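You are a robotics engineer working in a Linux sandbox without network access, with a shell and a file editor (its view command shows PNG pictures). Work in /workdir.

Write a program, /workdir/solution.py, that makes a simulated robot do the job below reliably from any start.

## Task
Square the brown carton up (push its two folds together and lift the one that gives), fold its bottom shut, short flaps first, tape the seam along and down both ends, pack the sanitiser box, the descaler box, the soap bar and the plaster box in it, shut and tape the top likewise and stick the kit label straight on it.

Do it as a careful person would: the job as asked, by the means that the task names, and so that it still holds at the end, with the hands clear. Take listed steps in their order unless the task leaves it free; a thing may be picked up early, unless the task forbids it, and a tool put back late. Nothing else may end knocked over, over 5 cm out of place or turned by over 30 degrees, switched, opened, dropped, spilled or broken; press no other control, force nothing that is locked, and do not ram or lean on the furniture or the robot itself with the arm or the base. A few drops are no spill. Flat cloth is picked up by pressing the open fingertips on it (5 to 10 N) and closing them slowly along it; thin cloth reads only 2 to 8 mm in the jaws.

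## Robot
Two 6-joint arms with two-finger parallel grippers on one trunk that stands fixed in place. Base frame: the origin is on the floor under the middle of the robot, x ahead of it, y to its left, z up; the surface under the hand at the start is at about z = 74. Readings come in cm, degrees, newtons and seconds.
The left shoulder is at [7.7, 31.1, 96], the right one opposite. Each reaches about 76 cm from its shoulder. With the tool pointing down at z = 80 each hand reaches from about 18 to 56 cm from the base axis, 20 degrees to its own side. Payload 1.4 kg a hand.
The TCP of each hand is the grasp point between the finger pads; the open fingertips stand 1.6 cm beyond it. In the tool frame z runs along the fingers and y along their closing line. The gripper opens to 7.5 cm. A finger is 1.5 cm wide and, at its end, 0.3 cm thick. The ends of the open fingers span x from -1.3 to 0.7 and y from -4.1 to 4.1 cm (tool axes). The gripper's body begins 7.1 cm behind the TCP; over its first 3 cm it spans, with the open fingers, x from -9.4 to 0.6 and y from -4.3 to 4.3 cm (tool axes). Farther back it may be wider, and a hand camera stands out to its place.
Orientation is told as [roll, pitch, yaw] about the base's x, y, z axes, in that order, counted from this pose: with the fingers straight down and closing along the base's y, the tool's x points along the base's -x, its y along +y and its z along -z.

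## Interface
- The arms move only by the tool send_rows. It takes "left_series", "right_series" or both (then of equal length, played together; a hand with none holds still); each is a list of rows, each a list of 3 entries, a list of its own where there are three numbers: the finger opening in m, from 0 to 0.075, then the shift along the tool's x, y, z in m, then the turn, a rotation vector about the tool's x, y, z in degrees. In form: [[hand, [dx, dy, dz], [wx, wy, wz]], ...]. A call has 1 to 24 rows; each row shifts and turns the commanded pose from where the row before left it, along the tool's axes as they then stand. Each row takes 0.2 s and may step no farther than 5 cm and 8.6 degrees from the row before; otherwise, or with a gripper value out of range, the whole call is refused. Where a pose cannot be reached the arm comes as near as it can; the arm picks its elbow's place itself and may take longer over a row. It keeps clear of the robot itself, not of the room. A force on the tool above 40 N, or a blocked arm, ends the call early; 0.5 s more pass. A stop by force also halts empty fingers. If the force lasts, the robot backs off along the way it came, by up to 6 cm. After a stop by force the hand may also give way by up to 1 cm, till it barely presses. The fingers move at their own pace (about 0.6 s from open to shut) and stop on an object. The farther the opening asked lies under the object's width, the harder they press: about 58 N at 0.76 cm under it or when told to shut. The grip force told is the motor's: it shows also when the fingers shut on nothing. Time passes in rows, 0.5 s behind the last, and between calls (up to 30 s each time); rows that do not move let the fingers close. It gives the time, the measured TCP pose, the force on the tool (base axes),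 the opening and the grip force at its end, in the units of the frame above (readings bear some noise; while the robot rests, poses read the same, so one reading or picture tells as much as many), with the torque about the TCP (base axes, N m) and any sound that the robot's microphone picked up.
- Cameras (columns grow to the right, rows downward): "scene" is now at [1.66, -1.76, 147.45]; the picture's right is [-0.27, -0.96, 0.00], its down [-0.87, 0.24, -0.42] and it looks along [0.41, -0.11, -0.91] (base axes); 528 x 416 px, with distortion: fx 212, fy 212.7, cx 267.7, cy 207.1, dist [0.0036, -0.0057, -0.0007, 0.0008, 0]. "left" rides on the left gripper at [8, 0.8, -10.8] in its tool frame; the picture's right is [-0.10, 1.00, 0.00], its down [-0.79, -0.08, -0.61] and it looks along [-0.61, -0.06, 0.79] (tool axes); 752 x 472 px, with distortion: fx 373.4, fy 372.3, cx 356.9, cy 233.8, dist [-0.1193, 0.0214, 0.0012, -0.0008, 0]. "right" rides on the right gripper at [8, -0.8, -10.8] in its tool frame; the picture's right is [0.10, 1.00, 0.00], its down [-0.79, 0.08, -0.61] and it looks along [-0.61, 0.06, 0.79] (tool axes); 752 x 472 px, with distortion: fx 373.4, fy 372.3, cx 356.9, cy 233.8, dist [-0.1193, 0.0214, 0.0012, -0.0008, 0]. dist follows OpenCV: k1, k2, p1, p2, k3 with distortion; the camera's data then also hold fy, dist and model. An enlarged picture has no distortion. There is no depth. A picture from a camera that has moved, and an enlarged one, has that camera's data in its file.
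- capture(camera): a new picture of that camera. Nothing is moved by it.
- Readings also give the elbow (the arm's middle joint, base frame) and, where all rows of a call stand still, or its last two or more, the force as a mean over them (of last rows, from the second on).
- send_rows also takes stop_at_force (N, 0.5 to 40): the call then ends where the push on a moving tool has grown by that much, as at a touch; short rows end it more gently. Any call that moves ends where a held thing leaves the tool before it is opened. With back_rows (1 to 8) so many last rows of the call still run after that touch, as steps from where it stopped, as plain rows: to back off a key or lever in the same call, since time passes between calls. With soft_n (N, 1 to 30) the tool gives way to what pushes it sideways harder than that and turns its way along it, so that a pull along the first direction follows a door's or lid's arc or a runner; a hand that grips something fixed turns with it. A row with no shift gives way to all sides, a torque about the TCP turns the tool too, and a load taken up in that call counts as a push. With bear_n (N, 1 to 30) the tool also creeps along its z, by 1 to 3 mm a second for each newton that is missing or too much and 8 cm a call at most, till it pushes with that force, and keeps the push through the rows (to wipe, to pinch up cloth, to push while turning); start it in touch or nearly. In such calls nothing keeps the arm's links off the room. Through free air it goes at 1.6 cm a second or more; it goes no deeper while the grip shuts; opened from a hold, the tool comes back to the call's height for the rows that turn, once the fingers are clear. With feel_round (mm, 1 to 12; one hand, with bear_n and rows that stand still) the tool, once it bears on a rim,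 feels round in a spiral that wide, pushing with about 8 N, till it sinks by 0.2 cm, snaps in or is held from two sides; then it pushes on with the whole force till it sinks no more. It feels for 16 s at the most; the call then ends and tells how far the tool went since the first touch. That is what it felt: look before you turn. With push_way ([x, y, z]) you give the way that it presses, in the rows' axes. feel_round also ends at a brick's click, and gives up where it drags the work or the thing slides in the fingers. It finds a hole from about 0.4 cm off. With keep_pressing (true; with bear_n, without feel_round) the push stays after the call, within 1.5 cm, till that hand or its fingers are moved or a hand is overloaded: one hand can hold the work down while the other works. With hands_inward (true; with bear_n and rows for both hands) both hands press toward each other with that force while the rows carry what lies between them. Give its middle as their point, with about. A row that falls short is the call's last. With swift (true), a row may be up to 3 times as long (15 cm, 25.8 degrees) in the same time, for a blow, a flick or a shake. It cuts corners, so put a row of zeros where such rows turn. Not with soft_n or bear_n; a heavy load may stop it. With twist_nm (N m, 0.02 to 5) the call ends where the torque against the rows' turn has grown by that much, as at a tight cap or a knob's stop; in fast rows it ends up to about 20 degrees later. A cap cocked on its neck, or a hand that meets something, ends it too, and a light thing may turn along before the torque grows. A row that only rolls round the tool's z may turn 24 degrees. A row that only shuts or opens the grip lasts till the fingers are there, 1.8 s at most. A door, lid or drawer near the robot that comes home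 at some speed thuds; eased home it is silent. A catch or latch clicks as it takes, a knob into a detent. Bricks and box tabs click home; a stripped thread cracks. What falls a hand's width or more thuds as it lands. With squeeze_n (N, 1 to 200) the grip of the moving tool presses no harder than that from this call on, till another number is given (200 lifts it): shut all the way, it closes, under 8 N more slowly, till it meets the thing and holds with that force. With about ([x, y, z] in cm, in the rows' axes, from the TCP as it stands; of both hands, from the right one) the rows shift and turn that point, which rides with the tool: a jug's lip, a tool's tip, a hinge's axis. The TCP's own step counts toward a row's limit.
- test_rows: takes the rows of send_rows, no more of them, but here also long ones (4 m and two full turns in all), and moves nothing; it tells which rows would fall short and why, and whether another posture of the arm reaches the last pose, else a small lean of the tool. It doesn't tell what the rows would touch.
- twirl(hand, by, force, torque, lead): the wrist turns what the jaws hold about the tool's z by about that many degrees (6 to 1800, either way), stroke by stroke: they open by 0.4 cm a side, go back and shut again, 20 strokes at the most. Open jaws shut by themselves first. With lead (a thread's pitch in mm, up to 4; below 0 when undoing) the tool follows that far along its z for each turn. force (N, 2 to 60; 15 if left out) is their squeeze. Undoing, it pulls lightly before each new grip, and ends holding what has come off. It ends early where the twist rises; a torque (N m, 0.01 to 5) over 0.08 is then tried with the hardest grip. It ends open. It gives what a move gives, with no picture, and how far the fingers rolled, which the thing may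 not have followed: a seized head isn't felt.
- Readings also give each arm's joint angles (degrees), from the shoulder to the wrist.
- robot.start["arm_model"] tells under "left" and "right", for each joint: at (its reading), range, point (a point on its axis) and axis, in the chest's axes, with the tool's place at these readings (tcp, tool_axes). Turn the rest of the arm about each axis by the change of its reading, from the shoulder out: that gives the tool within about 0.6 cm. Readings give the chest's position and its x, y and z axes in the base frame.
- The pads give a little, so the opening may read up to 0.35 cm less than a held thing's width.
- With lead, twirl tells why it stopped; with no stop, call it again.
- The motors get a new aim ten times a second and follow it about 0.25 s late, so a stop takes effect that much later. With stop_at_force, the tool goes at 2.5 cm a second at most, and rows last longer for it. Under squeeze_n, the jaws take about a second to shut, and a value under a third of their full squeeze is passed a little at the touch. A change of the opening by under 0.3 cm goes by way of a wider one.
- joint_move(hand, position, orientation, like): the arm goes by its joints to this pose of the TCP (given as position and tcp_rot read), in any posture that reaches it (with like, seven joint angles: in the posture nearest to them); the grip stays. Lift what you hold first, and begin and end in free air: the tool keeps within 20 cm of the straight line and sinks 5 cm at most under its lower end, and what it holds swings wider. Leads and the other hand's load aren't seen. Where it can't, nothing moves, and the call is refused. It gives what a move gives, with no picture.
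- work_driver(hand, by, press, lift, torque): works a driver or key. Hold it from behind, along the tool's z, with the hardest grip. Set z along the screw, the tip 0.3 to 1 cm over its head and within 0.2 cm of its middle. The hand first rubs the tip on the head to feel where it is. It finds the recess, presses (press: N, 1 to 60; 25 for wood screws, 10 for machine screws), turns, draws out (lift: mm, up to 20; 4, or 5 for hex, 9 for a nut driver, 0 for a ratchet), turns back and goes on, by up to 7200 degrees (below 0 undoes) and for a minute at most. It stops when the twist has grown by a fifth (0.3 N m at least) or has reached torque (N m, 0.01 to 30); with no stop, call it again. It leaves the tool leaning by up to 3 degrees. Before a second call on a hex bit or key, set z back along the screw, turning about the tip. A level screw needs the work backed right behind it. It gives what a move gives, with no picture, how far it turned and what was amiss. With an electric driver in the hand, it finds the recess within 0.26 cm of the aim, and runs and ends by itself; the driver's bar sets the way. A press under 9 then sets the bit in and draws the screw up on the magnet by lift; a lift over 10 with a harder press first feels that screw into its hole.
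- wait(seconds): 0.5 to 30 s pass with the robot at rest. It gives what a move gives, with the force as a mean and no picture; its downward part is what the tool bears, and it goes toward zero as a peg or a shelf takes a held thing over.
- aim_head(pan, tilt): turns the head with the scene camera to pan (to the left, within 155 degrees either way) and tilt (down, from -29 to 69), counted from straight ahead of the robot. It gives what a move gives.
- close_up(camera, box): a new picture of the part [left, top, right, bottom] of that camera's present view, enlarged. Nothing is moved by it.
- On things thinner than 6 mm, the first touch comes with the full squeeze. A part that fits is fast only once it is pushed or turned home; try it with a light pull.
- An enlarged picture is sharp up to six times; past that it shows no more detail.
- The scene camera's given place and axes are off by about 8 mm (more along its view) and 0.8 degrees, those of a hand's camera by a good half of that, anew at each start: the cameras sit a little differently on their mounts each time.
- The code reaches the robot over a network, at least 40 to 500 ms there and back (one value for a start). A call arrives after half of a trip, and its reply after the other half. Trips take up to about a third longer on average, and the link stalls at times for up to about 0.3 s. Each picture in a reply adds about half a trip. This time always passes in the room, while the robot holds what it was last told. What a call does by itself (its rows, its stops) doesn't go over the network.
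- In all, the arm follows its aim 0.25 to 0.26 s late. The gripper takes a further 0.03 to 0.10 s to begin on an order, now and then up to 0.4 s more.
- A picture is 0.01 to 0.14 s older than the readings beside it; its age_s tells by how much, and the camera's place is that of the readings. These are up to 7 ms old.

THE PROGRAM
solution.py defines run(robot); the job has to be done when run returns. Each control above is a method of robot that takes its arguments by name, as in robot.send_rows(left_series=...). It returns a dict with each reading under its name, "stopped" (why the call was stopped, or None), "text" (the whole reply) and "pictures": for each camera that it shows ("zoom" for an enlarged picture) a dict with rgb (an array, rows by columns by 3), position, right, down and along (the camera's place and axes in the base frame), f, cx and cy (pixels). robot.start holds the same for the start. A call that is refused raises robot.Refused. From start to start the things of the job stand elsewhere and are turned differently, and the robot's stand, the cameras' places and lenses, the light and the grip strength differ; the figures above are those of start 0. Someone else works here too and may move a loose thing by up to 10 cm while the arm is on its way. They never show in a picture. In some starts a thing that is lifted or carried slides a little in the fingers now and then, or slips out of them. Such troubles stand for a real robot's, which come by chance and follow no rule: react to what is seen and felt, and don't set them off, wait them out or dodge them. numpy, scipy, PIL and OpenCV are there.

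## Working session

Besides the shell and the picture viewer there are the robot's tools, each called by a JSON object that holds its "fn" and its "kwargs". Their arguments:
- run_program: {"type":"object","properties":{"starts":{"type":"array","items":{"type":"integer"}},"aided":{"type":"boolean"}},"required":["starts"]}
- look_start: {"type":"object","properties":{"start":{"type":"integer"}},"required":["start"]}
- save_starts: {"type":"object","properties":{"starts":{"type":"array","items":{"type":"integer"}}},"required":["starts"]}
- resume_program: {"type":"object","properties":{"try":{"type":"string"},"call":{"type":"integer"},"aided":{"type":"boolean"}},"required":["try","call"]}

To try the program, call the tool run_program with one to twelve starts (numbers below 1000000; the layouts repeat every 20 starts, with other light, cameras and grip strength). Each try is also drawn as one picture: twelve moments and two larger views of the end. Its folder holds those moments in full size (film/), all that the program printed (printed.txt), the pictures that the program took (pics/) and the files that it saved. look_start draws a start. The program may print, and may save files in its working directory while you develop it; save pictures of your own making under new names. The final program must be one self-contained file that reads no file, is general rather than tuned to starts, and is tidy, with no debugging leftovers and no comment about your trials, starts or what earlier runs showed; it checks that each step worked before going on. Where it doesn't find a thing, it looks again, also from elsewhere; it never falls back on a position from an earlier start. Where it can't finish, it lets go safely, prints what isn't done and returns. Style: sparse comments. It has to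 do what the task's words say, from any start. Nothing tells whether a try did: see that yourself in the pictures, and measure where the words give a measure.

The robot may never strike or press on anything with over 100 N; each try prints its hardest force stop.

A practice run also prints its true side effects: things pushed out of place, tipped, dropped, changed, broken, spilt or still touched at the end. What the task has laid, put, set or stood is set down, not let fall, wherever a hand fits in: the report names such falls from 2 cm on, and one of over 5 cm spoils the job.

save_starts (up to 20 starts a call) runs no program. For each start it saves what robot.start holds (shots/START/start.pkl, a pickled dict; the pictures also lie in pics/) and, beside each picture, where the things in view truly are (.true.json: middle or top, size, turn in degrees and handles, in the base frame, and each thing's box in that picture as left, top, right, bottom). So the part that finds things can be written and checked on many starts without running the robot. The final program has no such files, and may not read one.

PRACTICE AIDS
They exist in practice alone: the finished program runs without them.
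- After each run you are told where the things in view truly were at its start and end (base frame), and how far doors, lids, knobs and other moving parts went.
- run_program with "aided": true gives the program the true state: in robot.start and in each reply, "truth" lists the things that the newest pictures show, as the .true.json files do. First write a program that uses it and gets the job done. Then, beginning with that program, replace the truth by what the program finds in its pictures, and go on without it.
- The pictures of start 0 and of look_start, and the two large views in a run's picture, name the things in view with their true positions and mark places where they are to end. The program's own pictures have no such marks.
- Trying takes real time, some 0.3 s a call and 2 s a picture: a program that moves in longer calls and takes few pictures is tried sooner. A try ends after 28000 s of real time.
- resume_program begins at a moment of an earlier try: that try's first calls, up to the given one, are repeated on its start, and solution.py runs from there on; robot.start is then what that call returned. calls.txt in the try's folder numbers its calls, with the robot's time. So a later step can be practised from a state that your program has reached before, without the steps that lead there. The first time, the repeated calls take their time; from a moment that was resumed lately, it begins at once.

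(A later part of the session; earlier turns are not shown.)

```bash
cd /workdir; cat src/i_tape.py src/j_pack.py
```

```text
# ---------------------------------------------------------------- taping

class Grasp(namedtuple('Grasp', 'p R')):
    """The tool's pose in the axes of the gun that it holds."""

    WEIGHT = 4.5 * Z

    def lying(self, place, z=0.0, load=0, grip=None):
        return Way(place(0, 0, GUN_HEIGHT + z) + place.R @ self.p, place.R @ self.R, load * self.WEIGHT,
                   load * np.cross(7 * place.u, self.WEIGHT), grip)

    def rolling(self, roller, along, pitch, force=ZERO):
        """The way that has the roller at a point, with the gun pitched down ahead by this angle."""
        axes = frame(np.cross(along, Z), along * cos(pitch) - Z * sin(pitch))
        arm = axes @ (GUN_ROLLER - self.p)
        return Way(roller - arm, axes @ self.R, force + self.WEIGHT,
                   np.cross(arm, force) + np.cross(6 * axes[:, 0], self.WEIGHT))

    def points(self, hand, points):
        """Where points of the gun are, by the hand's readings."""
        return hand.p + (points - self.p) @ self.R @ hand.R.T

    def balls(self):
        balls = np.array([(-3.5, 0, 0, 2), (1, 0, 0, 2), (12.7, 2.6, 0, 5.6), (19, -0.5, 0, 3), (23, -2.5, 0, 2.6)])
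        return np.c_[(balls[:, :3] - self.p) @ self.R, balls[:, 3]]


SHIFTING = Grasp(vec(2, 0, -0.7), lean(X, 10, -X))
TAPING = Grasp(vec(4, 0, -0.7), lean(X, 25, X))


class Taper(Folder):
    """Tapes the seam with the gun in the right hand, while the left one holds the long flaps down."""

    STEEP, SHALLOW, CUTTING, PUSH = 70, 42, 54, 7.5

    def __init__(self, robot):
        super().__init__(robot)
        self.unbroken = False

    def gun_ease(self, place, grasp):
        ways = [grasp.lying(place, z, grip=5) for z in (0, 10 if grasp is TAPING else 6)]
        return self.ease(RIGHT, ways, ('table', 'gun', 'arm'))

    def choose_rest(self):
        """A place for the gun from which it can be taken the right way round for taping."""
        zone = [self.spot.block((-14, 17), (-13, 10), (0, 9))]

        def free(place):
            outline = np.vstack([place.outline((-6.2, 7), (-1.5, 1.5), 3), place.outline((7, 24.6), (-4.6, 8), 3)])
            return min(gaps(np.c_[outline, np.zeros(len(outline))], zone).min(), self.gap(outline, ('gun', 'stand')) - 2,
                       self.inside(place(2, 0)) - 3, 3) - 0.1 * norm(place.o - self.gun.o) - 0.02 * place.yaw
        places = [Place((x, y), yaw) for x in range(26, 51, 3) for y in range(-72, -41, 3) for yaw in range(20, 101, 10)]
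        return max(sorted(places, key=free)[-250:], key=lambda place: 3 * free(place) + min(
            10, self.gun_ease(place, SHIFTING), self.gun_ease(place, TAPING)))

    def take_gun(self, grasp, height):
        gun = self.gun
        self.travel(RIGHT, grasp.lying(gun, 8, grip=5))
        self.confirm(RIGHT, find_gun, gun, vec(20, 20, 0))
        self.move(right=grasp.lying(gun, 5))
        self.settle(RIGHT)
        self.move(right=grasp.lying(gun), step=1.5)
        self.settle(RIGHT)
        self.set_grip(RIGHT, 0, squeeze_n=200)
        if not 1.7 < self.right.opening < 2.8:
            raise Trouble("the gun's handle is not in the jaws")
        del self.things['gun']
        self.loads[RIGHT] = grasp.balls()
        self.rescue = lambda: self.put_gun(grasp, gun)
        self.move(right=grasp.lying(gun, height, 1), step=1.5, hold=1)

    def put_gun(self, grasp, place):
        if self.right.opening > 1.2:
            height = np.clip(self.right.goal.p[2] - grasp.lying(place).p[2], 3, 12)
            self.travel(RIGHT, grasp.lying(place, height, 1), ('table',) * int(height < 5), step=2)
            self.move(right=grasp.lying(place, 2, 1), step=1.5)
            self.settle(RIGHT)
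            self.move(right=[grasp.lying(place, 0, 1), grasp.lying(place)], step=0.7, hold=1)
            self.set_grip(RIGHT, 5)
            self.move(right=grasp.lying(place, 8))
        self.rescue, self.loads[RIGHT] = None, self.loads[RIGHT][:0]
        self.keep_gun(place)
        self.park(RIGHT)

    def shift_gun(self, place):
        self.take_gun(SHIFTING, 3)
        self.put_gun(SHIFTING, place)
        if norm(self.see_gun().o - place.o) > 2.5 or abs(wrap(self.gun.yaw - place.yaw)) > 12:
            raise Trouble('the gun does not lie where it should')

    def ready_gun(self):
        self.park()
        if self.gun_ease(self.see_gun(), TAPING) < 4:
            self.shift_gun(self.choose_rest())

    def return_gun(self):
        self.park()
        self.see_gun()
        if norm(self.gun.o - self.home.o) > 2.5 or abs(wrap(self.gun.yaw - self.home.yaw)) > 12:
            self.shift_gun(self.home)

    def hold_flaps(self):
        """Presses both long flaps shut, one finger on each."""
        carton = self.carton

        def fingers(posture, z, force=0.0):
            a, slant = posture
            way = Rz(2 * a - 11) @ carton.u
            return tip(carton(a, 0.4, carton.top + 0.3 + z), lean(way, slant + 1.7 * z, -way), -force * Z, 6)
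        # The fingertips' pads grip the card only while the fingers lean less than about 40 degrees.
        posture = max(itertools.product((-7, -6, -7.8, -5), (33, 35, 37, 39)), key=lambda posture: min(
            5, self.ease(LEFT, [fingers(posture, z) for z in (0, 3, 8)], ('carton', 'arm'))))
        self.travel(LEFT, fingers(posture, 8))
        self.confirm_carton()
        self.move(left=fingers(posture, 6))
        self.settle(LEFT)
        self.move(left=[fingers(posture, 3, 3), fingers(posture, 0, 13)], step=1, hold=2)
        self.keep(carton.changed(flaps=enumerate([90] * 4)))

    def change_hold(self):
        """Takes the left hand out of the gun's way, to the edge of its own flap."""
        carton = self.carton

        def finger(posture, z, force=0.0):
            a, ahead, across = posture
            R = frame(ahead * carton.u - (across + 0.03 * z) * carton.v - Z, -carton.u)
            return tip(carton(a, 5, carton.top + z), R, -force * Z, 0)
        posture = max([(a, *slant) for slant in ((0.45, 0.62), (0.55, 0.62), (0.6, 0.75), (0.8, 1)) for a in (-2, -4, -6)],
                      key=lambda posture: min(5, self.ease(LEFT, [finger(posture, z) for z in (0, 3)], ('carton', 'arm'))))
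        p, leaning_more = self.left.goal.p, rot(-8 * unit(np.cross(Z, self.left.goal.R[:, 2]))) @ self.left.goal.R
        self.move(left=[Way(p, leaning_more), Way(p + 2 * Z - 1.5 * carton.u), Way(p + 3 * Z + 6 * carton.v)], step=1.5)
        self.left.most_lead = Hand.MOST_LEAD
        self.move(left=[finger(posture, 3), finger(posture, 0), finger(posture, 0, 12.5)], step=1.5, hold=1)

    def sight_gun(self):
        """The grasp as it shows: the gun droops in the jaws, which takes its roller to one side."""
        view = self.look(TAPING.points(self.right, GUN_WEB[0]), vec(10, 10, 6))
        tape = view.tint((*TAPE[:2], 0.1, 2, 9)) * np.minimum(view.saturation, 0.7)

        def contrast(grasp):
            return np.mean([sign * view.sample(tape, grasp.points(self.right, GUN_WEB + side * (2.4 - sign * by) * Z))
                            for side in (-1, 1) for sign in (-1, 1) for by in (0.15, 0.4, 0.7)])
        grasp = max((TAPING._replace(R=Ry(droop) @ TAPING.R) for droop in np.arange(-6, 16, 0.25)), key=contrast)
        if contrast(grasp) < 0.06:
            raise Trouble("the gun's tape does not show where it should")
        return grasp

    def run_tape(self):
        """Rolls a strip up the far wall, along the seam and down the near wall, and tilts the blade into it."""
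        carton, steep, shallow, push = self.carton, self.STEEP, self.SHALLOW, self.PUSH
        u = carton.u
        self.travel(RIGHT, TAPING.rolling(carton(15.5, 0, carton.top + 2), u, steep), step=2, hold=2)
        grasp = self.sight_gun()
        self.hold_flaps()

        def roll(*stations, step=0.6, hold=0):
            self.move(right=[grasp.rolling(carton(a, 0, carton.top + z), u, pitch, along * u + up * Z)
                             for a, z, pitch, along, up in stations], step=step, hold=hold)
            a, _, z = carton.local(grasp.points(self.right, GUN_ROLLER))
            return a, z - carton.top
        roll((14.5, -3, steep, 0, 0), (13, -4.2, steep, 0, 0), step=1.5, hold=2)
        self.settle(RIGHT)
        self.sounds = ''
        far = np.clip(roll((11.4, -4.2, steep, 0, 0), (11.4, -4.2, steep, -push, 0), step=0.5, hold=3)[0], 9, 13.5)
        far = min(far, roll((far, -1, steep, -push, 1.2), step=0.4)[0])
        for z in np.arange(-0.4, 4, 0.6):
            a, level = roll((far, z, steep, -2.5, 1), hold=1)
            if a < far - 0.8:
                break
        started = 'rip' in self.sounds
        a, level = roll((min(a, far - 2.2), level, steep, 0, -push), hold=1)
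        level = np.clip(roll((min(a - 0.5, far - 4.2), level, steep, 0, -push), hold=1)[1], -1, 3.5)
        self.change_hold()
        level = np.clip(roll((far - 13, level, 55, 0, -push), (far - 20, level, shallow, 0, -push))[1], -1, 3.5)
        for a in far - np.arange(20.7, 27, 0.6):
            z = roll((a, level, shallow, 0, -3.5), hold=1)[1]
            if z < level - 0.7:
                break
        else:
            raise Trouble('the roller has not come to the near edge')
        near, z = a - 1.2, level - 2.9
        near, z = roll((near, z, shallow, 0, -1.5), (near, z, shallow, 2, -1.5), (near, z, shallow, push, -1), hold=2)
        if z > level - 0.7:
            raise Trouble('the roller has not stayed on the near wall')
        self.unbroken = started and 'snap' not in self.sounds
        roll((near, level - 6, shallow, push, -1.2), step=0.4, hold=2)
        with contextlib.suppress(Trouble):
            roll((near, level - 6, self.CUTTING, push, -1.2), hold=1)
        roll((near - 2, level - 5, self.CUTTING - 4, 0, 0), (near - 3, 5, 60, 0, 0), step=1)

    def seam_taped(self):
        """Whether the strip holds both flaps level all along the seam, and shows on the near wall."""
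        carton = self.see_carton(flaps=[PORT, STARBOARD])
        fit = CartonFit(self.look(carton.middle, vec(13, 13, 8)))
        tail, length, _ = (fit.taped(carton, points) for points, _ in carton.seam(1))
        return min(carton.flaps[[PORT, STARBOARD]]) > 75 and tail[:3].all() and length.sum() >= len(length) - 1

    def tape(self):
        if self.attempt > 1 and self.unbroken and self.seam_taped():
            return
        self.unbroken = False
        self.ready_gun()
        if min(self.see_standing(flaps=[PORT, STARBOARD]).flaps[[PORT, STARBOARD]]) < 35:
            raise Trouble('a long flap stands too high')
        gun = self.gun
        self.take_gun(TAPING, 12)
        self.run_tape()
        self.move(left=[Way(self.left.goal.p), Way(self.left.goal.p + 4 * Z + 7 * self.carton.v)], step=1.5)
        self.park(LEFT)
        self.put_gun(TAPING, gun)
        if not self.seam_taped():
            raise Trouble('the strip has a gap')
        if not self.unbroken and self.attempt < 3:
            raise Trouble('the strip may not have stuck to the far wall')


# ---------------------------------------------------------------- packing

def on_good(good, shift, slant, up=0.0, grip=None):
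    return Way(good(shift, 0, good.floor + good.size[2] - 0.2 + up), lean(good.u, slant, -good.u), grip=grip)


class Packer(Taper):
    """Packs the goods two by two."""

    SLOTS = {'sanitiser box': (2.2, 1), 'descaler box': (2.6, -1), 'soap bar': (-5.9, -1), 'plaster box': (-6.1, 1)}

    def packing_grasp(self, good):
        """Each box is held at the end that will be nearer to the carton's middle."""
        return (1.5 - good.size[0] / 2, 10) if self.SLOTS[good.name][0] > 0 else (good.size[0] / 2 - 1.7, 6)

    def good_ease(self, name, good, *grasp):
        return self.ease(name, [on_good(good, *grasp, up, 7) for up in (0, 7)], ('table', 'arm', good.name))

    def ends(self, good):
        return [good.at(good.o, good.yaw + turn, good.floor) for turn in (0, 180)]

    def take_good(self, name, good, *grasp):
        hand = self.hands[name]
        self.travel(name, on_good(good, *grasp, 7, 7), hold=1)
        self.confirm(name, lambda view: find_good(view, good.name, good.floor), good, vec(9, 9, 0), close=True)
        self.go(name, on_good(good, *grasp, 3), step=2)
        self.settle(name)
        self.go(name, on_good(good, *grasp), step=1)
        self.settle(name)
        self.set_grip(name, 0, squeeze_n=20)
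        self.go(name, on_good(good, *grasp), hold=2)
        if abs(hand.opening - good.size[1] + 0.1) > 0.5:
            raise Trouble(f'the {good.name} is not in the jaws')
        way = on_good(good, *grasp)
        self.loads[name] = np.array([np.r_[(good.middle + a * good.u - way.p) @ way.R, 2.6] for a in (-2, 2)])
        del self.things[good.name]
        self.rescue = lambda: self.put_good(name, good, *grasp)
        self.go(name, on_good(good, *grasp, 7), step=2)

    def put_good(self, name, good, *grasp):
        if self.hands[name].opening > 2:
            self.travel(name, on_good(good, *grasp, 7))
            self.go(name, on_good(good, *grasp, 2), step=2)
            self.settle(name)
            self.go(name, on_good(good, *grasp, -0.2), step=1, hold=1)
            self.set_grip(name, 7)
            self.go(name, on_good(good, *grasp, 7))
        self.rescue, self.loads[name] = None, self.loads[name][:0]
        self.keep_good(good)
        self.park(name)

    def packable(self, good):
        return max(self.good_ease(RIGHT, end, *self.packing_grasp(end)) for end in self.ends(good))

    def plan_relay(self, good):
        """How a hand best sets a box down nearer to where the right one can take it for packing."""
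        def free(place):
            outline = place.outline((-4.5, 4.5), (-4.2, 4.2), 0.5)
            return min(self.room(outline, (good.name,)), self.inside(outline), 3)
        table = [good.at((x, y), yaw, 0) for x in range(22, 48, 3) for y in range(-46, 12, 3)
                 for yaw in range(-60, 91, 30)]
        places = [(min(4 * gap, self.packable(place)), place) for place in table for gap in [free(place)] if gap > 0.5]
        places += [(self.packable(place), place) for old in self.board if self.gap(old.middle) > 4
                   for place in [good.at(old.o, old.yaw, BOARD)]]
        # A place from which a second move is needed is worth little, and the more the nearer it is to the right hand.
        places = sorted(((min(worth, 9) - 0.04 * norm(place.o - good.o) if worth > 2 else
                          2 - 0.1 * norm(place.o - self.right.arm.base), place) for worth, place in places),
                        key=lambda pair: -pair[0])
        best = (-np.inf, None)
        for name in HANDS:
            grasps = [(min(9, self.good_ease(name, end, 0, slant)) - 0.04 * abs(slant), end, slant)
                      for slant in range(-40, 41, 10) for end in self.ends(good)]
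            for taking, end, slant in sorted(grasps, key=lambda grasp: -grasp[0])[:3]:
                for worth, place in places:
                    if taking < -3 or min(taking, worth) <= best[0]:
                        break
                    for turned in self.ends(place):
                        putting = self.good_ease(name, turned, 0, slant)
                        if putting > 1 and min(taking, worth, putting) > best[0]:
                            best = (min(taking, worth, putting), (name, end, turned, slant))
        return best

    def bring_near(self, name):
        """Moves a box, and first another one that is in its way, until the right hand can pack it."""
        def distance_of(good):
            return norm(good.o - self.right.arm.base)
        for _ in range(5):
            good = self.see_good(name, self.goods[name].floor)
            ease = self.packable(good)
            worth, relay = self.plan_relay(good) if ease < 4 else (ease, None)
            if ease > 1 and worth < ease + 2:
                return good
            if not relay or worth < 0 and distance_of(relay[2]) > distance_of(good) - 3:
                others = [other for other in self.goods.values() if other.name in self.things and other.floor]
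                nearest = min(others, key=distance_of, default=good)
                relay = self.plan_relay(self.see_good(nearest.name, nearest.floor))[1]
            if not relay:
                break
            hand, end, place, slant = relay
            self.take_good(hand, end, 0, slant)
            self.put_good(hand, place, 0, slant)
        raise Trouble(f'the {name} cannot be brought in reach')

    def packed(self, name):
        """Whether a box shows in the carton."""
        carton = self.carton
        view = self.look(carton.middle, vec(13, 13, 5))
        mouth = view.cover([cuboid(carton(0, 0, carton.rim), carton.R, vec(9.7, 6.7, 0))])
        return any(area > 6 for area, _ in view.blobs(view.tint(GOODS[name][0]) * mouth, TABLE + 3, 2.6))

    def pack(self, name):
        carton = self.see_standing()
        if self.attempt > 1 and self.packed(name):
            self.things.pop(name, None)
            return
        good = self.bring_near(name)
        shift, slant = self.packing_grasp(good)
        good = max(self.ends(good), key=lambda end: self.good_ease(RIGHT, end, shift, slant))
        a, row = self.SLOTS[name]
        entry = min(a, -2.5 - shift)

        def inside(a, aside, up):
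            box = good.at(carton(a, 3.1 * row * aside), carton.yaw, 0.8 + 0.4 * aside + up)
            way, tilt = on_good(box, shift, slant), rot((13 if a > 0 else 12) * row * aside * carton.u)
            return Way(box.middle + tilt @ (way.p - box.middle), tilt @ way.R)
        self.take_good(RIGHT, good, shift, slant)
        self.travel(RIGHT, inside(entry, 0, 20))
        self.confirm_carton()
        self.move(right=inside(entry, 0, 17), step=2)
        self.settle(RIGHT)
        self.move(right=[inside(entry, 0, 7), inside(entry, 1, 4.3)], step=1)
        self.settle(RIGHT)
        self.move(right=[inside(entry, 1, 1), inside(a, 1, 1)], step=1, hold=1)
        self.move(right=inside(a, 1, -0.3), step=0.7, hold=1)
        self.rescue, self.loads[RIGHT] = None, self.loads[RIGHT][:0]
        self.set_grip(RIGHT, good.size[1] + 1.2)
        self.move(right=[inside(a, 1, 4.3), inside(entry, 0, 7)], step=1)
        self.move(right=inside(entry, 0, 19), step=2)
        self.park()
        self.see_carton()
        if not self.packed(name):
            raise Trouble(f'the {name} does not show in the carton')
```

```bash
cd /workdir; cat src/f_watch.py; sed -n 1,151p src/d_sight.py
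```

```text
# ---------------------------------------------------------------- looking

class Watcher(Mover):
    """The robot with its cameras and what it has last seen."""

    PARK = {name: Way(vec(26, 47 * side, 102), Rz(30 * side) @ Ry(-15) @ DOWN) for name, side in ((LEFT, 1), (RIGHT, -1))}
    PLATE = cuboid(vec(0, 0, 86), np.eye(3), vec(16.5, 31, 3.5))
    HAND_EYE, HAND_GAZE = vec(8, 0, -10.8), frame(vec(-0.61, 0, 0.79), X)
    REGIONS = [(vec(46, -14, TABLE), vec(28, 56, 0)), (vec(42, 16, TABLE), vec(24, 32, 4)),
               (vec(50, -52, TABLE), vec(26, 40, 0))]
    POSTURES = [(-20, 35, 100, 60, 45, 95), (0, 0, 100, 65, 70, 5), (25, -5, 100, 65, 70, -20), (55, 40, 60, 30, 55, 45),
                (45, 55, 70, 5, 55, 50), (55, 45, 80, 10, 50, -15), (50, -5, 155, -30, 70, -95), (15, 35, 80, 50, 55, -30),
                (-5, 30, 85, 70, 70, -70)]
    MOUNT_SPREAD, ZERO_SPREAD = vec(0.6, 0.6, 0.9, 0.7, 0.7, 0.7), vec(0.5, 0.45, 0.45, 1.8, 1.8, 1.8)

    def __init__(self, robot):
        super().__init__(robot)
        self.mount, self.white, self.whole = np.zeros(6), 255.0, None
        self.carton = self.gun = self.home = self.label = self.edge = None
        self.goods, self.board = {}, []
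        self.match, self.least_match = 1.0, 0.86
        self.frames = {name: picture['rgb'].shape[1::-1] for name, picture in robot.start['pictures'].items()}

    def park(self, *names):
        away = {name: norm(self.hands[name].goal.p - self.PARK[name].p) for name in names or HANDS}
        for name in sorted(away, key=away.get):
            if away[name] > 0.5:
                self.travel(name, self.PARK[name], step=4)
            self.align(name)

    def look(self, centre, half):
        """An enlarged picture from the head, with the robot itself blanked out."""
        box = self.whole.box(cuboid(centre, np.eye(3), half * np.ones(3)))
        view = View(self.call('close_up', camera='scene', box=box)['pictures']['zoom'], self.mount, self.white)
        view.hide([self.PLATE])
        for name, hand in self.hands.items():
            shoulder, elbow = hand.arm.chain(hand.q)[0][:2]
            view.hide(balls=self.balls(name, hand.q, hand.opening) + vec(0, 0, 0, 1.1))
            view.hide(balls=np.c_[np.linspace(shoulder, elbow, 6), np.full(6, 5.5)])
        return view

    def peek(self, name):
        """A picture from a hand's camera."""
        hand, picture = self.hands[name], self.call('close_up', camera=name, box=[0, 0, *self.frames[name]])['pictures']['zoom']
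        view, turn = View(picture, white=white_of(picture['rgb'])), hand.R @ hand.told[1].T
        view.eye, view.R = hand.p + turn @ (view.eye - hand.told[0]), turn @ view.R
        return view

    def glance(self, name, target):
        """Takes a hand's camera over a point for a picture."""
        eye = vec(np.clip(target[0] - 6, 28, 42), target[1], TABLE + 34)
        axes = [frame(target - eye, X) @ Rz(roll) @ self.HAND_GAZE.T for roll in range(0, 360, 30)]
        ways = [Way(eye - R @ self.HAND_EYE, R, grip=7.5) for R in axes]
        self.travel(name, self.choose(name, ways, lambda way: [way]), hold=2)
        view = self.peek(name)
        self.park(name)
        return view

    def sweep(self):
        """Pictures of the whole table, first from the head and then from the hands."""
        self.park()
        for region in self.REGIONS:
            yield self.look(*region)
        for name, x, y in (LEFT, 30, 5), (LEFT, 50, 10), (LEFT, 36, 32), (RIGHT, 42, -20), (RIGHT, 42, -52):
            yield self.glance(name, vec(x, y, TABLE))

    def seek(self, what, find, half, last=None, views=()):
        """Finds a thing where it last was or else anywhere on the table, and then looks at it closely."""
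        found = find(self.look(last.o + 3 * Z, half)) if last else None
        if found and norm(found.o - last.o) < 3:
            return found
        for view in itertools.chain(views, self.sweep()):
            found = find(view)
            if found:
                return find(self.look(found.o + 3 * Z, half)) or found
        raise Trouble(f'the {what} was not found')

    def calibrate(self):
        """Corrects the head camera's pose and the joints' zeros until the fingertips show where the arms have them."""
        seen, errors = [], np.zeros(18)
        spread = np.r_[self.MOUNT_SPREAD, self.ZERO_SPREAD, self.ZERO_SPREAD]

        def arms(values):
            return {LEFT: Arm(LEFT, values[6:12]), RIGHT: Arm(RIGHT, values[12:])}

        def misses(values):
            true = arms(values)
            found = [(view.remount(values[:6]).project(true[name].pose(q + true[name].offsets)[0]) - pixel) / scale
                     for view, pixel, scale, name, q in seen]
            return np.r_[np.ravel(found) / 0.25, 0.5 * values / spread]
        self.things['unseen'] = [Block(vec(50, 0, TABLE), np.eye(3), vec(50, 100, 8))]
        for name, hand in self.hands.items():
            for q in self.POSTURES:
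                self.travel(name, Way(*hand.arm.pose(vec(*q)), grip=0), step=4, hold=2)
                view, arm = self.look(hand.fingertip, vec(6, 6, 0)), arms(errors)[name]
                pixel = find_fingertip(view, *arm.pose(hand.q + arm.offsets), 3.5)
                if pixel is not None:
                    seen.append((view, pixel, view.scale(hand.p), name, hand.q))
                    errors = optimize.least_squares(misses, np.zeros(18), loss='soft_l1').x
                    self.mount = errors[:6]
            self.park(name)
        del self.things['unseen']
        fit = optimize.least_squares(misses, errors, loss='cauchy')
        if (np.hypot(*fit.fun[:-18].reshape(-1, 2).T) < 2).sum() < 10:
            raise Trouble('the fingertips were not found in the pictures')
        self.mount = fit.x[:6]
        self.left.arm, self.right.arm = arms(fit.x).values()

    def survey(self):
        self.move(**{name: hand.swing(self.PARK[name]) for name, hand in self.hands.items()})
        self.park()
        self.call('aim_head', pan=-12, tilt=60)
        picture = self.call('capture', camera='scene')['pictures']['scene']
        self.white = white_of(picture['rgb'])
        self.whole = View(picture)
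        if not self.left.arm.offsets.any():
            self.calibrate()
        self.whole.remount(self.mount)
        table, left, right = (self.look(*region) for region in self.REGIONS)
        self.see_flat([table])
        self.home = self.see_gun([right, table])
        self.see_label([left, table])
        self.board = [self.see_good(name, BOARD, [left, table]) for name in GOODS]
        self.edge = find_edge(table, self.carton)
        self.things['wall'] = [find_wall(right, self.gun).block((0, 30), (-80, 80), (0, 120))]
        table.hide([cuboid(block.centre, block.R, block.half + 1.5) for key in ('carton', 'gun', *GOODS)
                    for block in self.things[key]])
        leaflet = find_leaflet(table)
        if leaflet:
            axes = leaflet.R @ Ry(22)
            self.things['leaflet'] = [Block(leaflet.o + axes @ vec(5, 0, 15), axes, vec(5, 22.5, 16))]

    def keep(self, carton):
        self.carton, self.things['carton'] = carton, carton.blocks()
        return carton

    def see_flat(self, views=()):
        self.match = 0.95
        return self.keep(self.seek('flat carton', find_flat, vec(21, 21, 0), self.carton, views))

    def see_carton(self, *guesses, flaps=(), corners=(), by_tape=False):
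        """Fits the carton anew, as whichever of the guesses suits it best."""
        guesses = guesses or [self.carton]
        for half, turns in (19, (0,)), (32, range(-80, 100, 20)):
            fit = CartonFit(self.look(guesses[0].middle, vec(half, half, 6)))
            carton = max((fit.fit(guess, flaps, corners, guess.yaw + vec(*turns)) for guess in guesses),
                         key=lambda one: fit.score(one) + (by_tape and 10 * fit.tape_score(one)))
            self.match = fit.match(carton)
            if self.match > self.least_match:
                return self.keep(carton) if half < 20 else self.refit(carton, flaps)
            self.park()
        raise Trouble('the carton does not look as it should')

    def refit(self, carton, flaps=()):
        return self.keep(CartonFit(self.look(carton.middle, vec(19, 19, 6))).fit(carton, flaps))

    def confirm_carton(self):
        """Just before a touch: the carton must still be where it was seen."""
        fit = CartonFit(self.look(self.carton.middle, vec(21, 21, 6)))
        if fit.match(self.carton) < self.match - 0.07:
            now = fit.fit(self.carton, yaws=[self.carton.yaw])
            if norm(now.o - self.carton.o) > 1.2 or abs(now.yaw - self.carton.yaw) > 6:
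                raise Trouble('the carton has been moved')

    def confirm(self, name, find, place, half, close=False):
        """Just before a grasp: if a thing seems to have left its place, the hand makes way for a clear look."""
        now = find(self.peek(name) if close else self.look(place.o + 3 * Z, half + vec(8, 8, 0)))
        if norm(now.o - place.o) > 1.5 if now else close:
            way = self.hands[name].goal
            self.park(name)
            now = find(self.look(place.o + 3 * Z, half))
            if not now or norm(now.o - place.o) > 1:
                raise Trouble('the thing to be taken has been moved')
            self.travel(name, way)

    def keep_gun(self, gun):
        self.gun = gun
        self.things['gun'] = [gun.block((-6.2, 7), (-1.5, 1.5), (-9, 4.6)), gun.block((7, 18.2), (-3, 8), (-9, 5.8)),
                              gun.block((18, 24.6), (-4.6, 1), (-9, 5.4))]
        return gun

    def see_gun(self, views=()):
        return self.keep_gun(self.seek('tape gun', find_gun, vec(20, 20, 0), self.gun, views))

    def see_label(self, views=()):
        self.label = self.seek('label', find_label, vec(12, 12, 5), self.label, views)
        self.things['feeder'] = [self.label.block((-2.2, 9.8), (-6, 6), (-9, LABEL_HEIGHT))]
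        return self.label

    def keep_good(self, good):
        self.goods[good.name], self.things[good.name] = good, [good.shape]
        return good

    def see_good(self, name, floor, views=()):
        def find(view):
            view.hide([cuboid(*block) for block in self.things.get('gun', ())])
            return find_good(view, name, floor)
        last = self.goods.get(name)
        good = self.keep_good(self.seek(name, find, vec(9, 9, 0), last, views))
        if floor and last and min(norm(good.o - other.o) for other in [last, *self.board]) > 7:
            return self.see_good(name, 0)
        return good


class Worker(Watcher):
    """Tries steps again, with the hands brought clear in between."""

    def __init__(self, robot):
        super().__init__(robot)
        self.rescue, self.attempt = None, 1

    def insist(self, step, *arguments, tries=3):
        for self.attempt in range(1, tries + 1):
            self.left.most_lead = self.right.most_lead = Hand.MOST_LEAD
            try:
                return step(*arguments)
            except Trouble as trouble:
                print(f"{step.__name__.replace('_', ' ')}, try {self.attempt}: {trouble}")
                self.back_off()
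        raise Trouble(f"'{step.__name__.replace('_', ' ')}' failed {tries} times")

    def back_off(self):
        """Sets down what is carried, lets go and parks, as far as each of these can be done."""
        rescue, self.rescue = self.rescue, None
        for action, *arguments in ((self.relax,), (rescue or self.relax,), (self.withdraw, LEFT), (self.withdraw, RIGHT),
                                   (self.park, RIGHT), (self.park, LEFT), (self.park, RIGHT)):
            with contextlib.suppress(Trouble):
                action(*arguments)

    def relax(self):
        self.move(step=1.5, **{name: Way(hand.p, hand.R, 0 * Z if hand.goal.force[2] < 0 else hand.goal.force * Z)
                               for name, hand in self.hands.items()})

    def withdraw(self, name):
        hand = self.hands[name]
        self.loads[name] = self.loads[name][:0]
        if self.clearance(name, [hand.q], hand.opening, ('arm', 'stand')).min() < 4:
            self.set_grip(name, min(7.5, hand.opening + 1.5))
            back = 2 * Z - 6 * hand.R[:, 2]
            if gaps(self.balls(name, hand.q, hand.opening), self.things['stand']).min() < 2.5:
                back[0] = 1.5
            self.move(step=1.5, **{name: Way(hand.p + back)})

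    def go(self, name, ways, **options):
        self.move(**{name: ways}, **options)


# ---------------------------------------------------------------- pictures

# hue, its spread, least and most saturation, and a chroma that is enough under a highlight
CARD, TAPE, SLATE = (31, 13, 0.24, 0.58, 9), (29, 13, 0.58, 2, 9), (220, 40, 0.075, 0.5, 9)
RED, GREEN = (0, 14, 0.45, 2, 0.13), (140, 30, 0.33, 2, 0.1)
BLUE, ORANGE = (222, 22, 0.45, 2, 0.12), (24, 11, 0.56, 2, 0.36)
GREY = 0.42


def step(x, width):
    return np.clip(0.5 + x / width, 0, 1)


def cuboid(centre, R, half):
    return centre + np.array([(i, j, k) for i in (-1, 1) for j in (-1, 1) for k in (-1, 1)]) * half @ R.T


def climb(score, start, steps, rounds=2):
    """The nearby values with the highest score."""
    best = np.array(start, float)
    for k in range(rounds):
        simplex = best + np.vstack([0 * best, np.diag(steps) * (-0.5) ** k])
        best = optimize.minimize(lambda x: -score(x), best, method='Nelder-Mead',
                                 options={'initial_simplex': simplex, 'maxfev': 45 * len(best), 'xatol': 0.03,
                                          'fatol': np.inf}).x
    return best


def white_of(rgb):
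    """The colour that grey has in a picture of a mostly grey room."""
    pixels = np.asarray(rgb, float).reshape(-1, 3)
    pixels = pixels[(pixels.min(axis=1) > 40) & (pixels.max(axis=1) < 245)]
    light = pixels.mean(axis=1, keepdims=True)
    return np.median(pixels / light, axis=0) * np.median(light) / GREY


class View:
    """A picture, with its colour cast taken out and its camera's pose corrected for the mount."""

    def __init__(self, picture, mount=np.zeros(6), white=255.0):
        self.picture = picture
        self.rgb = cv2.GaussianBlur((np.asarray(picture['rgb']) / white).astype(np.float32), (0, 0), 0.7)
        self.hue, self.saturation, self.value = cv2.split(cv2.cvtColor(self.rgb, cv2.COLOR_RGB2HSV))
        self.light = np.log(self.rgb.mean(axis=2) + 0.03)
        self.clear = np.ones_like(self.light)
        self.size = vec(*self.light.shape[::-1])
        self.f, self.centre = picture['f'], vec(picture['cx'], picture['cy'])
        self.remount(mount)

    def remount(self, mount):
        axes = frame(vec(*self.picture['along']), vec(*self.picture['right']))
        self.eye, self.R = self.picture['position'] + axes @ mount[:3], axes @ rot(mount[3:])
        return self

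    def project(self, points):
        local = (np.asarray(points, float) - self.eye) @ self.R
        return self.centre + self.f * local[..., :2] / np.maximum(local[..., 2:], 1)

    def scale(self, point):
        """Pixels for each cm at this point."""
        return self.f / max(1, (point - self.eye) @ self.R[:, 2])

    def lift(self, pixels, z):
        """The points at this height that are seen at these pixels."""
        rays = ((np.asarray(pixels, float) - self.centre) / self.f) @ self.R[:, :2].T + self.R[:, 2]
        return self.eye + rays * (z - self.eye[2]) / rays[..., 2:]

    def box(self, points):
        """The part of the picture round these points, in the picture's own shape."""
        pixels = self.project(points)
        low, high = pixels.min(axis=0), pixels.max(axis=0)
        half = min(0.5, ((high - low) / self.size).max() / 2) * self.size
        middle = np.clip((low + high) / 2, half, self.size - half)
        return np.r_[middle - half, middle + half].round().astype(int).tolist()

    def tint(self, colour):
        hue, spread, least, most, chroma = colour
        strong = np.maximum(step(self.saturation - least, 0.08), step(self.saturation * self.value - chroma, 0.04))
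        return (step(spread - abs(wrap(self.hue - hue)), 6) * strong * step(most - self.saturation, 0.08)
                * step(self.value - 0.07, 0.04)).astype(np.float32)

    def sample(self, image, points):
        pixels = self.project(points)
        return ndimage.map_coordinates(image, [pixels[..., 1], pixels[..., 0]], order=1)

    def cover(self, solids):
        """The pixels that these convex solids, each given by its corners, take up."""
        canvas = np.zeros(self.light.shape, np.uint8)
        for corners in solids:
            hull = cv2.convexHull(np.clip(16 * self.project(corners), -1e6, 1e6).round().astype(np.int32))
            cv2.fillConvexPoly(canvas, hull, 1, shift=4)
        return canvas

    def hide(self, solids=(), balls=()):
        canvas = self.cover(solids)
        for ball in balls:
            cv2.circle(canvas, self.project(ball[:3]).astype(int).tolist(), int(ball[3] * self.scale(ball[:3])), 1, -1)
        self.clear[canvas > 0] = 0

    def total(self, image, solids):
        canvas = self.cover(solids)
        return cv2.mean(image, canvas)[0] * cv2.countNonZero(canvas)

    def share(self, mask, solids):
        """How much of what can be seen of these solids lies in the mask."""
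        return self.total(mask * self.clear, solids) / max(1, self.total(self.clear, solids))

    def blobs(self, mask, z, join=0.5, thin=0.3):
        """The patches of a mask, largest first, each as its area in cm2 and its pixels."""
        scale = self.scale(self.lift(self.size / 2, z))
        mask = (mask * self.clear > 0.5).astype(np.uint8)
        for operation, width in (cv2.MORPH_CLOSE, join), (cv2.MORPH_OPEN, thin):
            kernel = cv2.getStructuringElement(cv2.MORPH_ELLIPSE, (int(width * scale) | 1,) * 2)
            mask = cv2.morphologyEx(mask, operation, kernel)
        _, labels, stats, centres = cv2.connectedComponentsWithStats(mask)
        return [(stats[k, 4] / self.scale(self.lift(centres[k], z)) ** 2, np.argwhere(labels == k)[:, ::-1])
                for k in 1 + np.argsort(-stats[1:, 4])[:8]]

    def patch(self, pixels):
        """The mask of the hull of these pixels."""
        canvas = np.zeros_like(self.light)
        return cv2.fillConvexPoly(canvas, cv2.convexHull(pixels.astype(np.int32)), 1)

    def centred(self, solids_of, pose, pixels, z):
        """The pose (x, y, ...) shifted so that its solids lie over these pixels."""
        target = self.lift(pixels.mean(axis=0), z)
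        pose = np.r_[target[:2], pose[2:]]
        moments = cv2.moments(self.cover(solids_of(pose)))
        if moments['m00']:
            pose[:2] += (target - self.lift(vec(moments['m10'], moments['m01']) / moments['m00'], z))[:2]
        return pose

    def edges(self):
        """A function that tells how clear an edge runs through points along given ways, from 0 to 1."""
        scale = self.scale(self.lift(self.size / 2, TABLE + 8))
        smooth = cv2.GaussianBlur(self.light, (0, 0), 0.08 * scale)
        gy, gx = (scale * g for g in np.gradient(smooth))
        tensor = [cv2.GaussianBlur(g, (0, 0), 0.16 * scale) for g in (gx * gx, gx * gy, gy * gy)]
        tensor = np.dstack(tensor + [self.clear])

        def strength(points, ways):
            pixels = self.project(points)
            along = self.project(points + ways) - pixels
            length = np.linalg.norm(along, axis=1) + 1e-6
            c, s = along.T / length
            xx, xy, yy, clear = cv2.remap(tensor, pixels[None].astype(np.float32), None, cv2.INTER_LINEAR)[0].T
            across = np.sqrt(np.maximum(0, (xx - yy) * (s * s - c * c) - 4 * xy * s * c))
            return across / (across + 0.25), clear * length / scale
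        return strength
```

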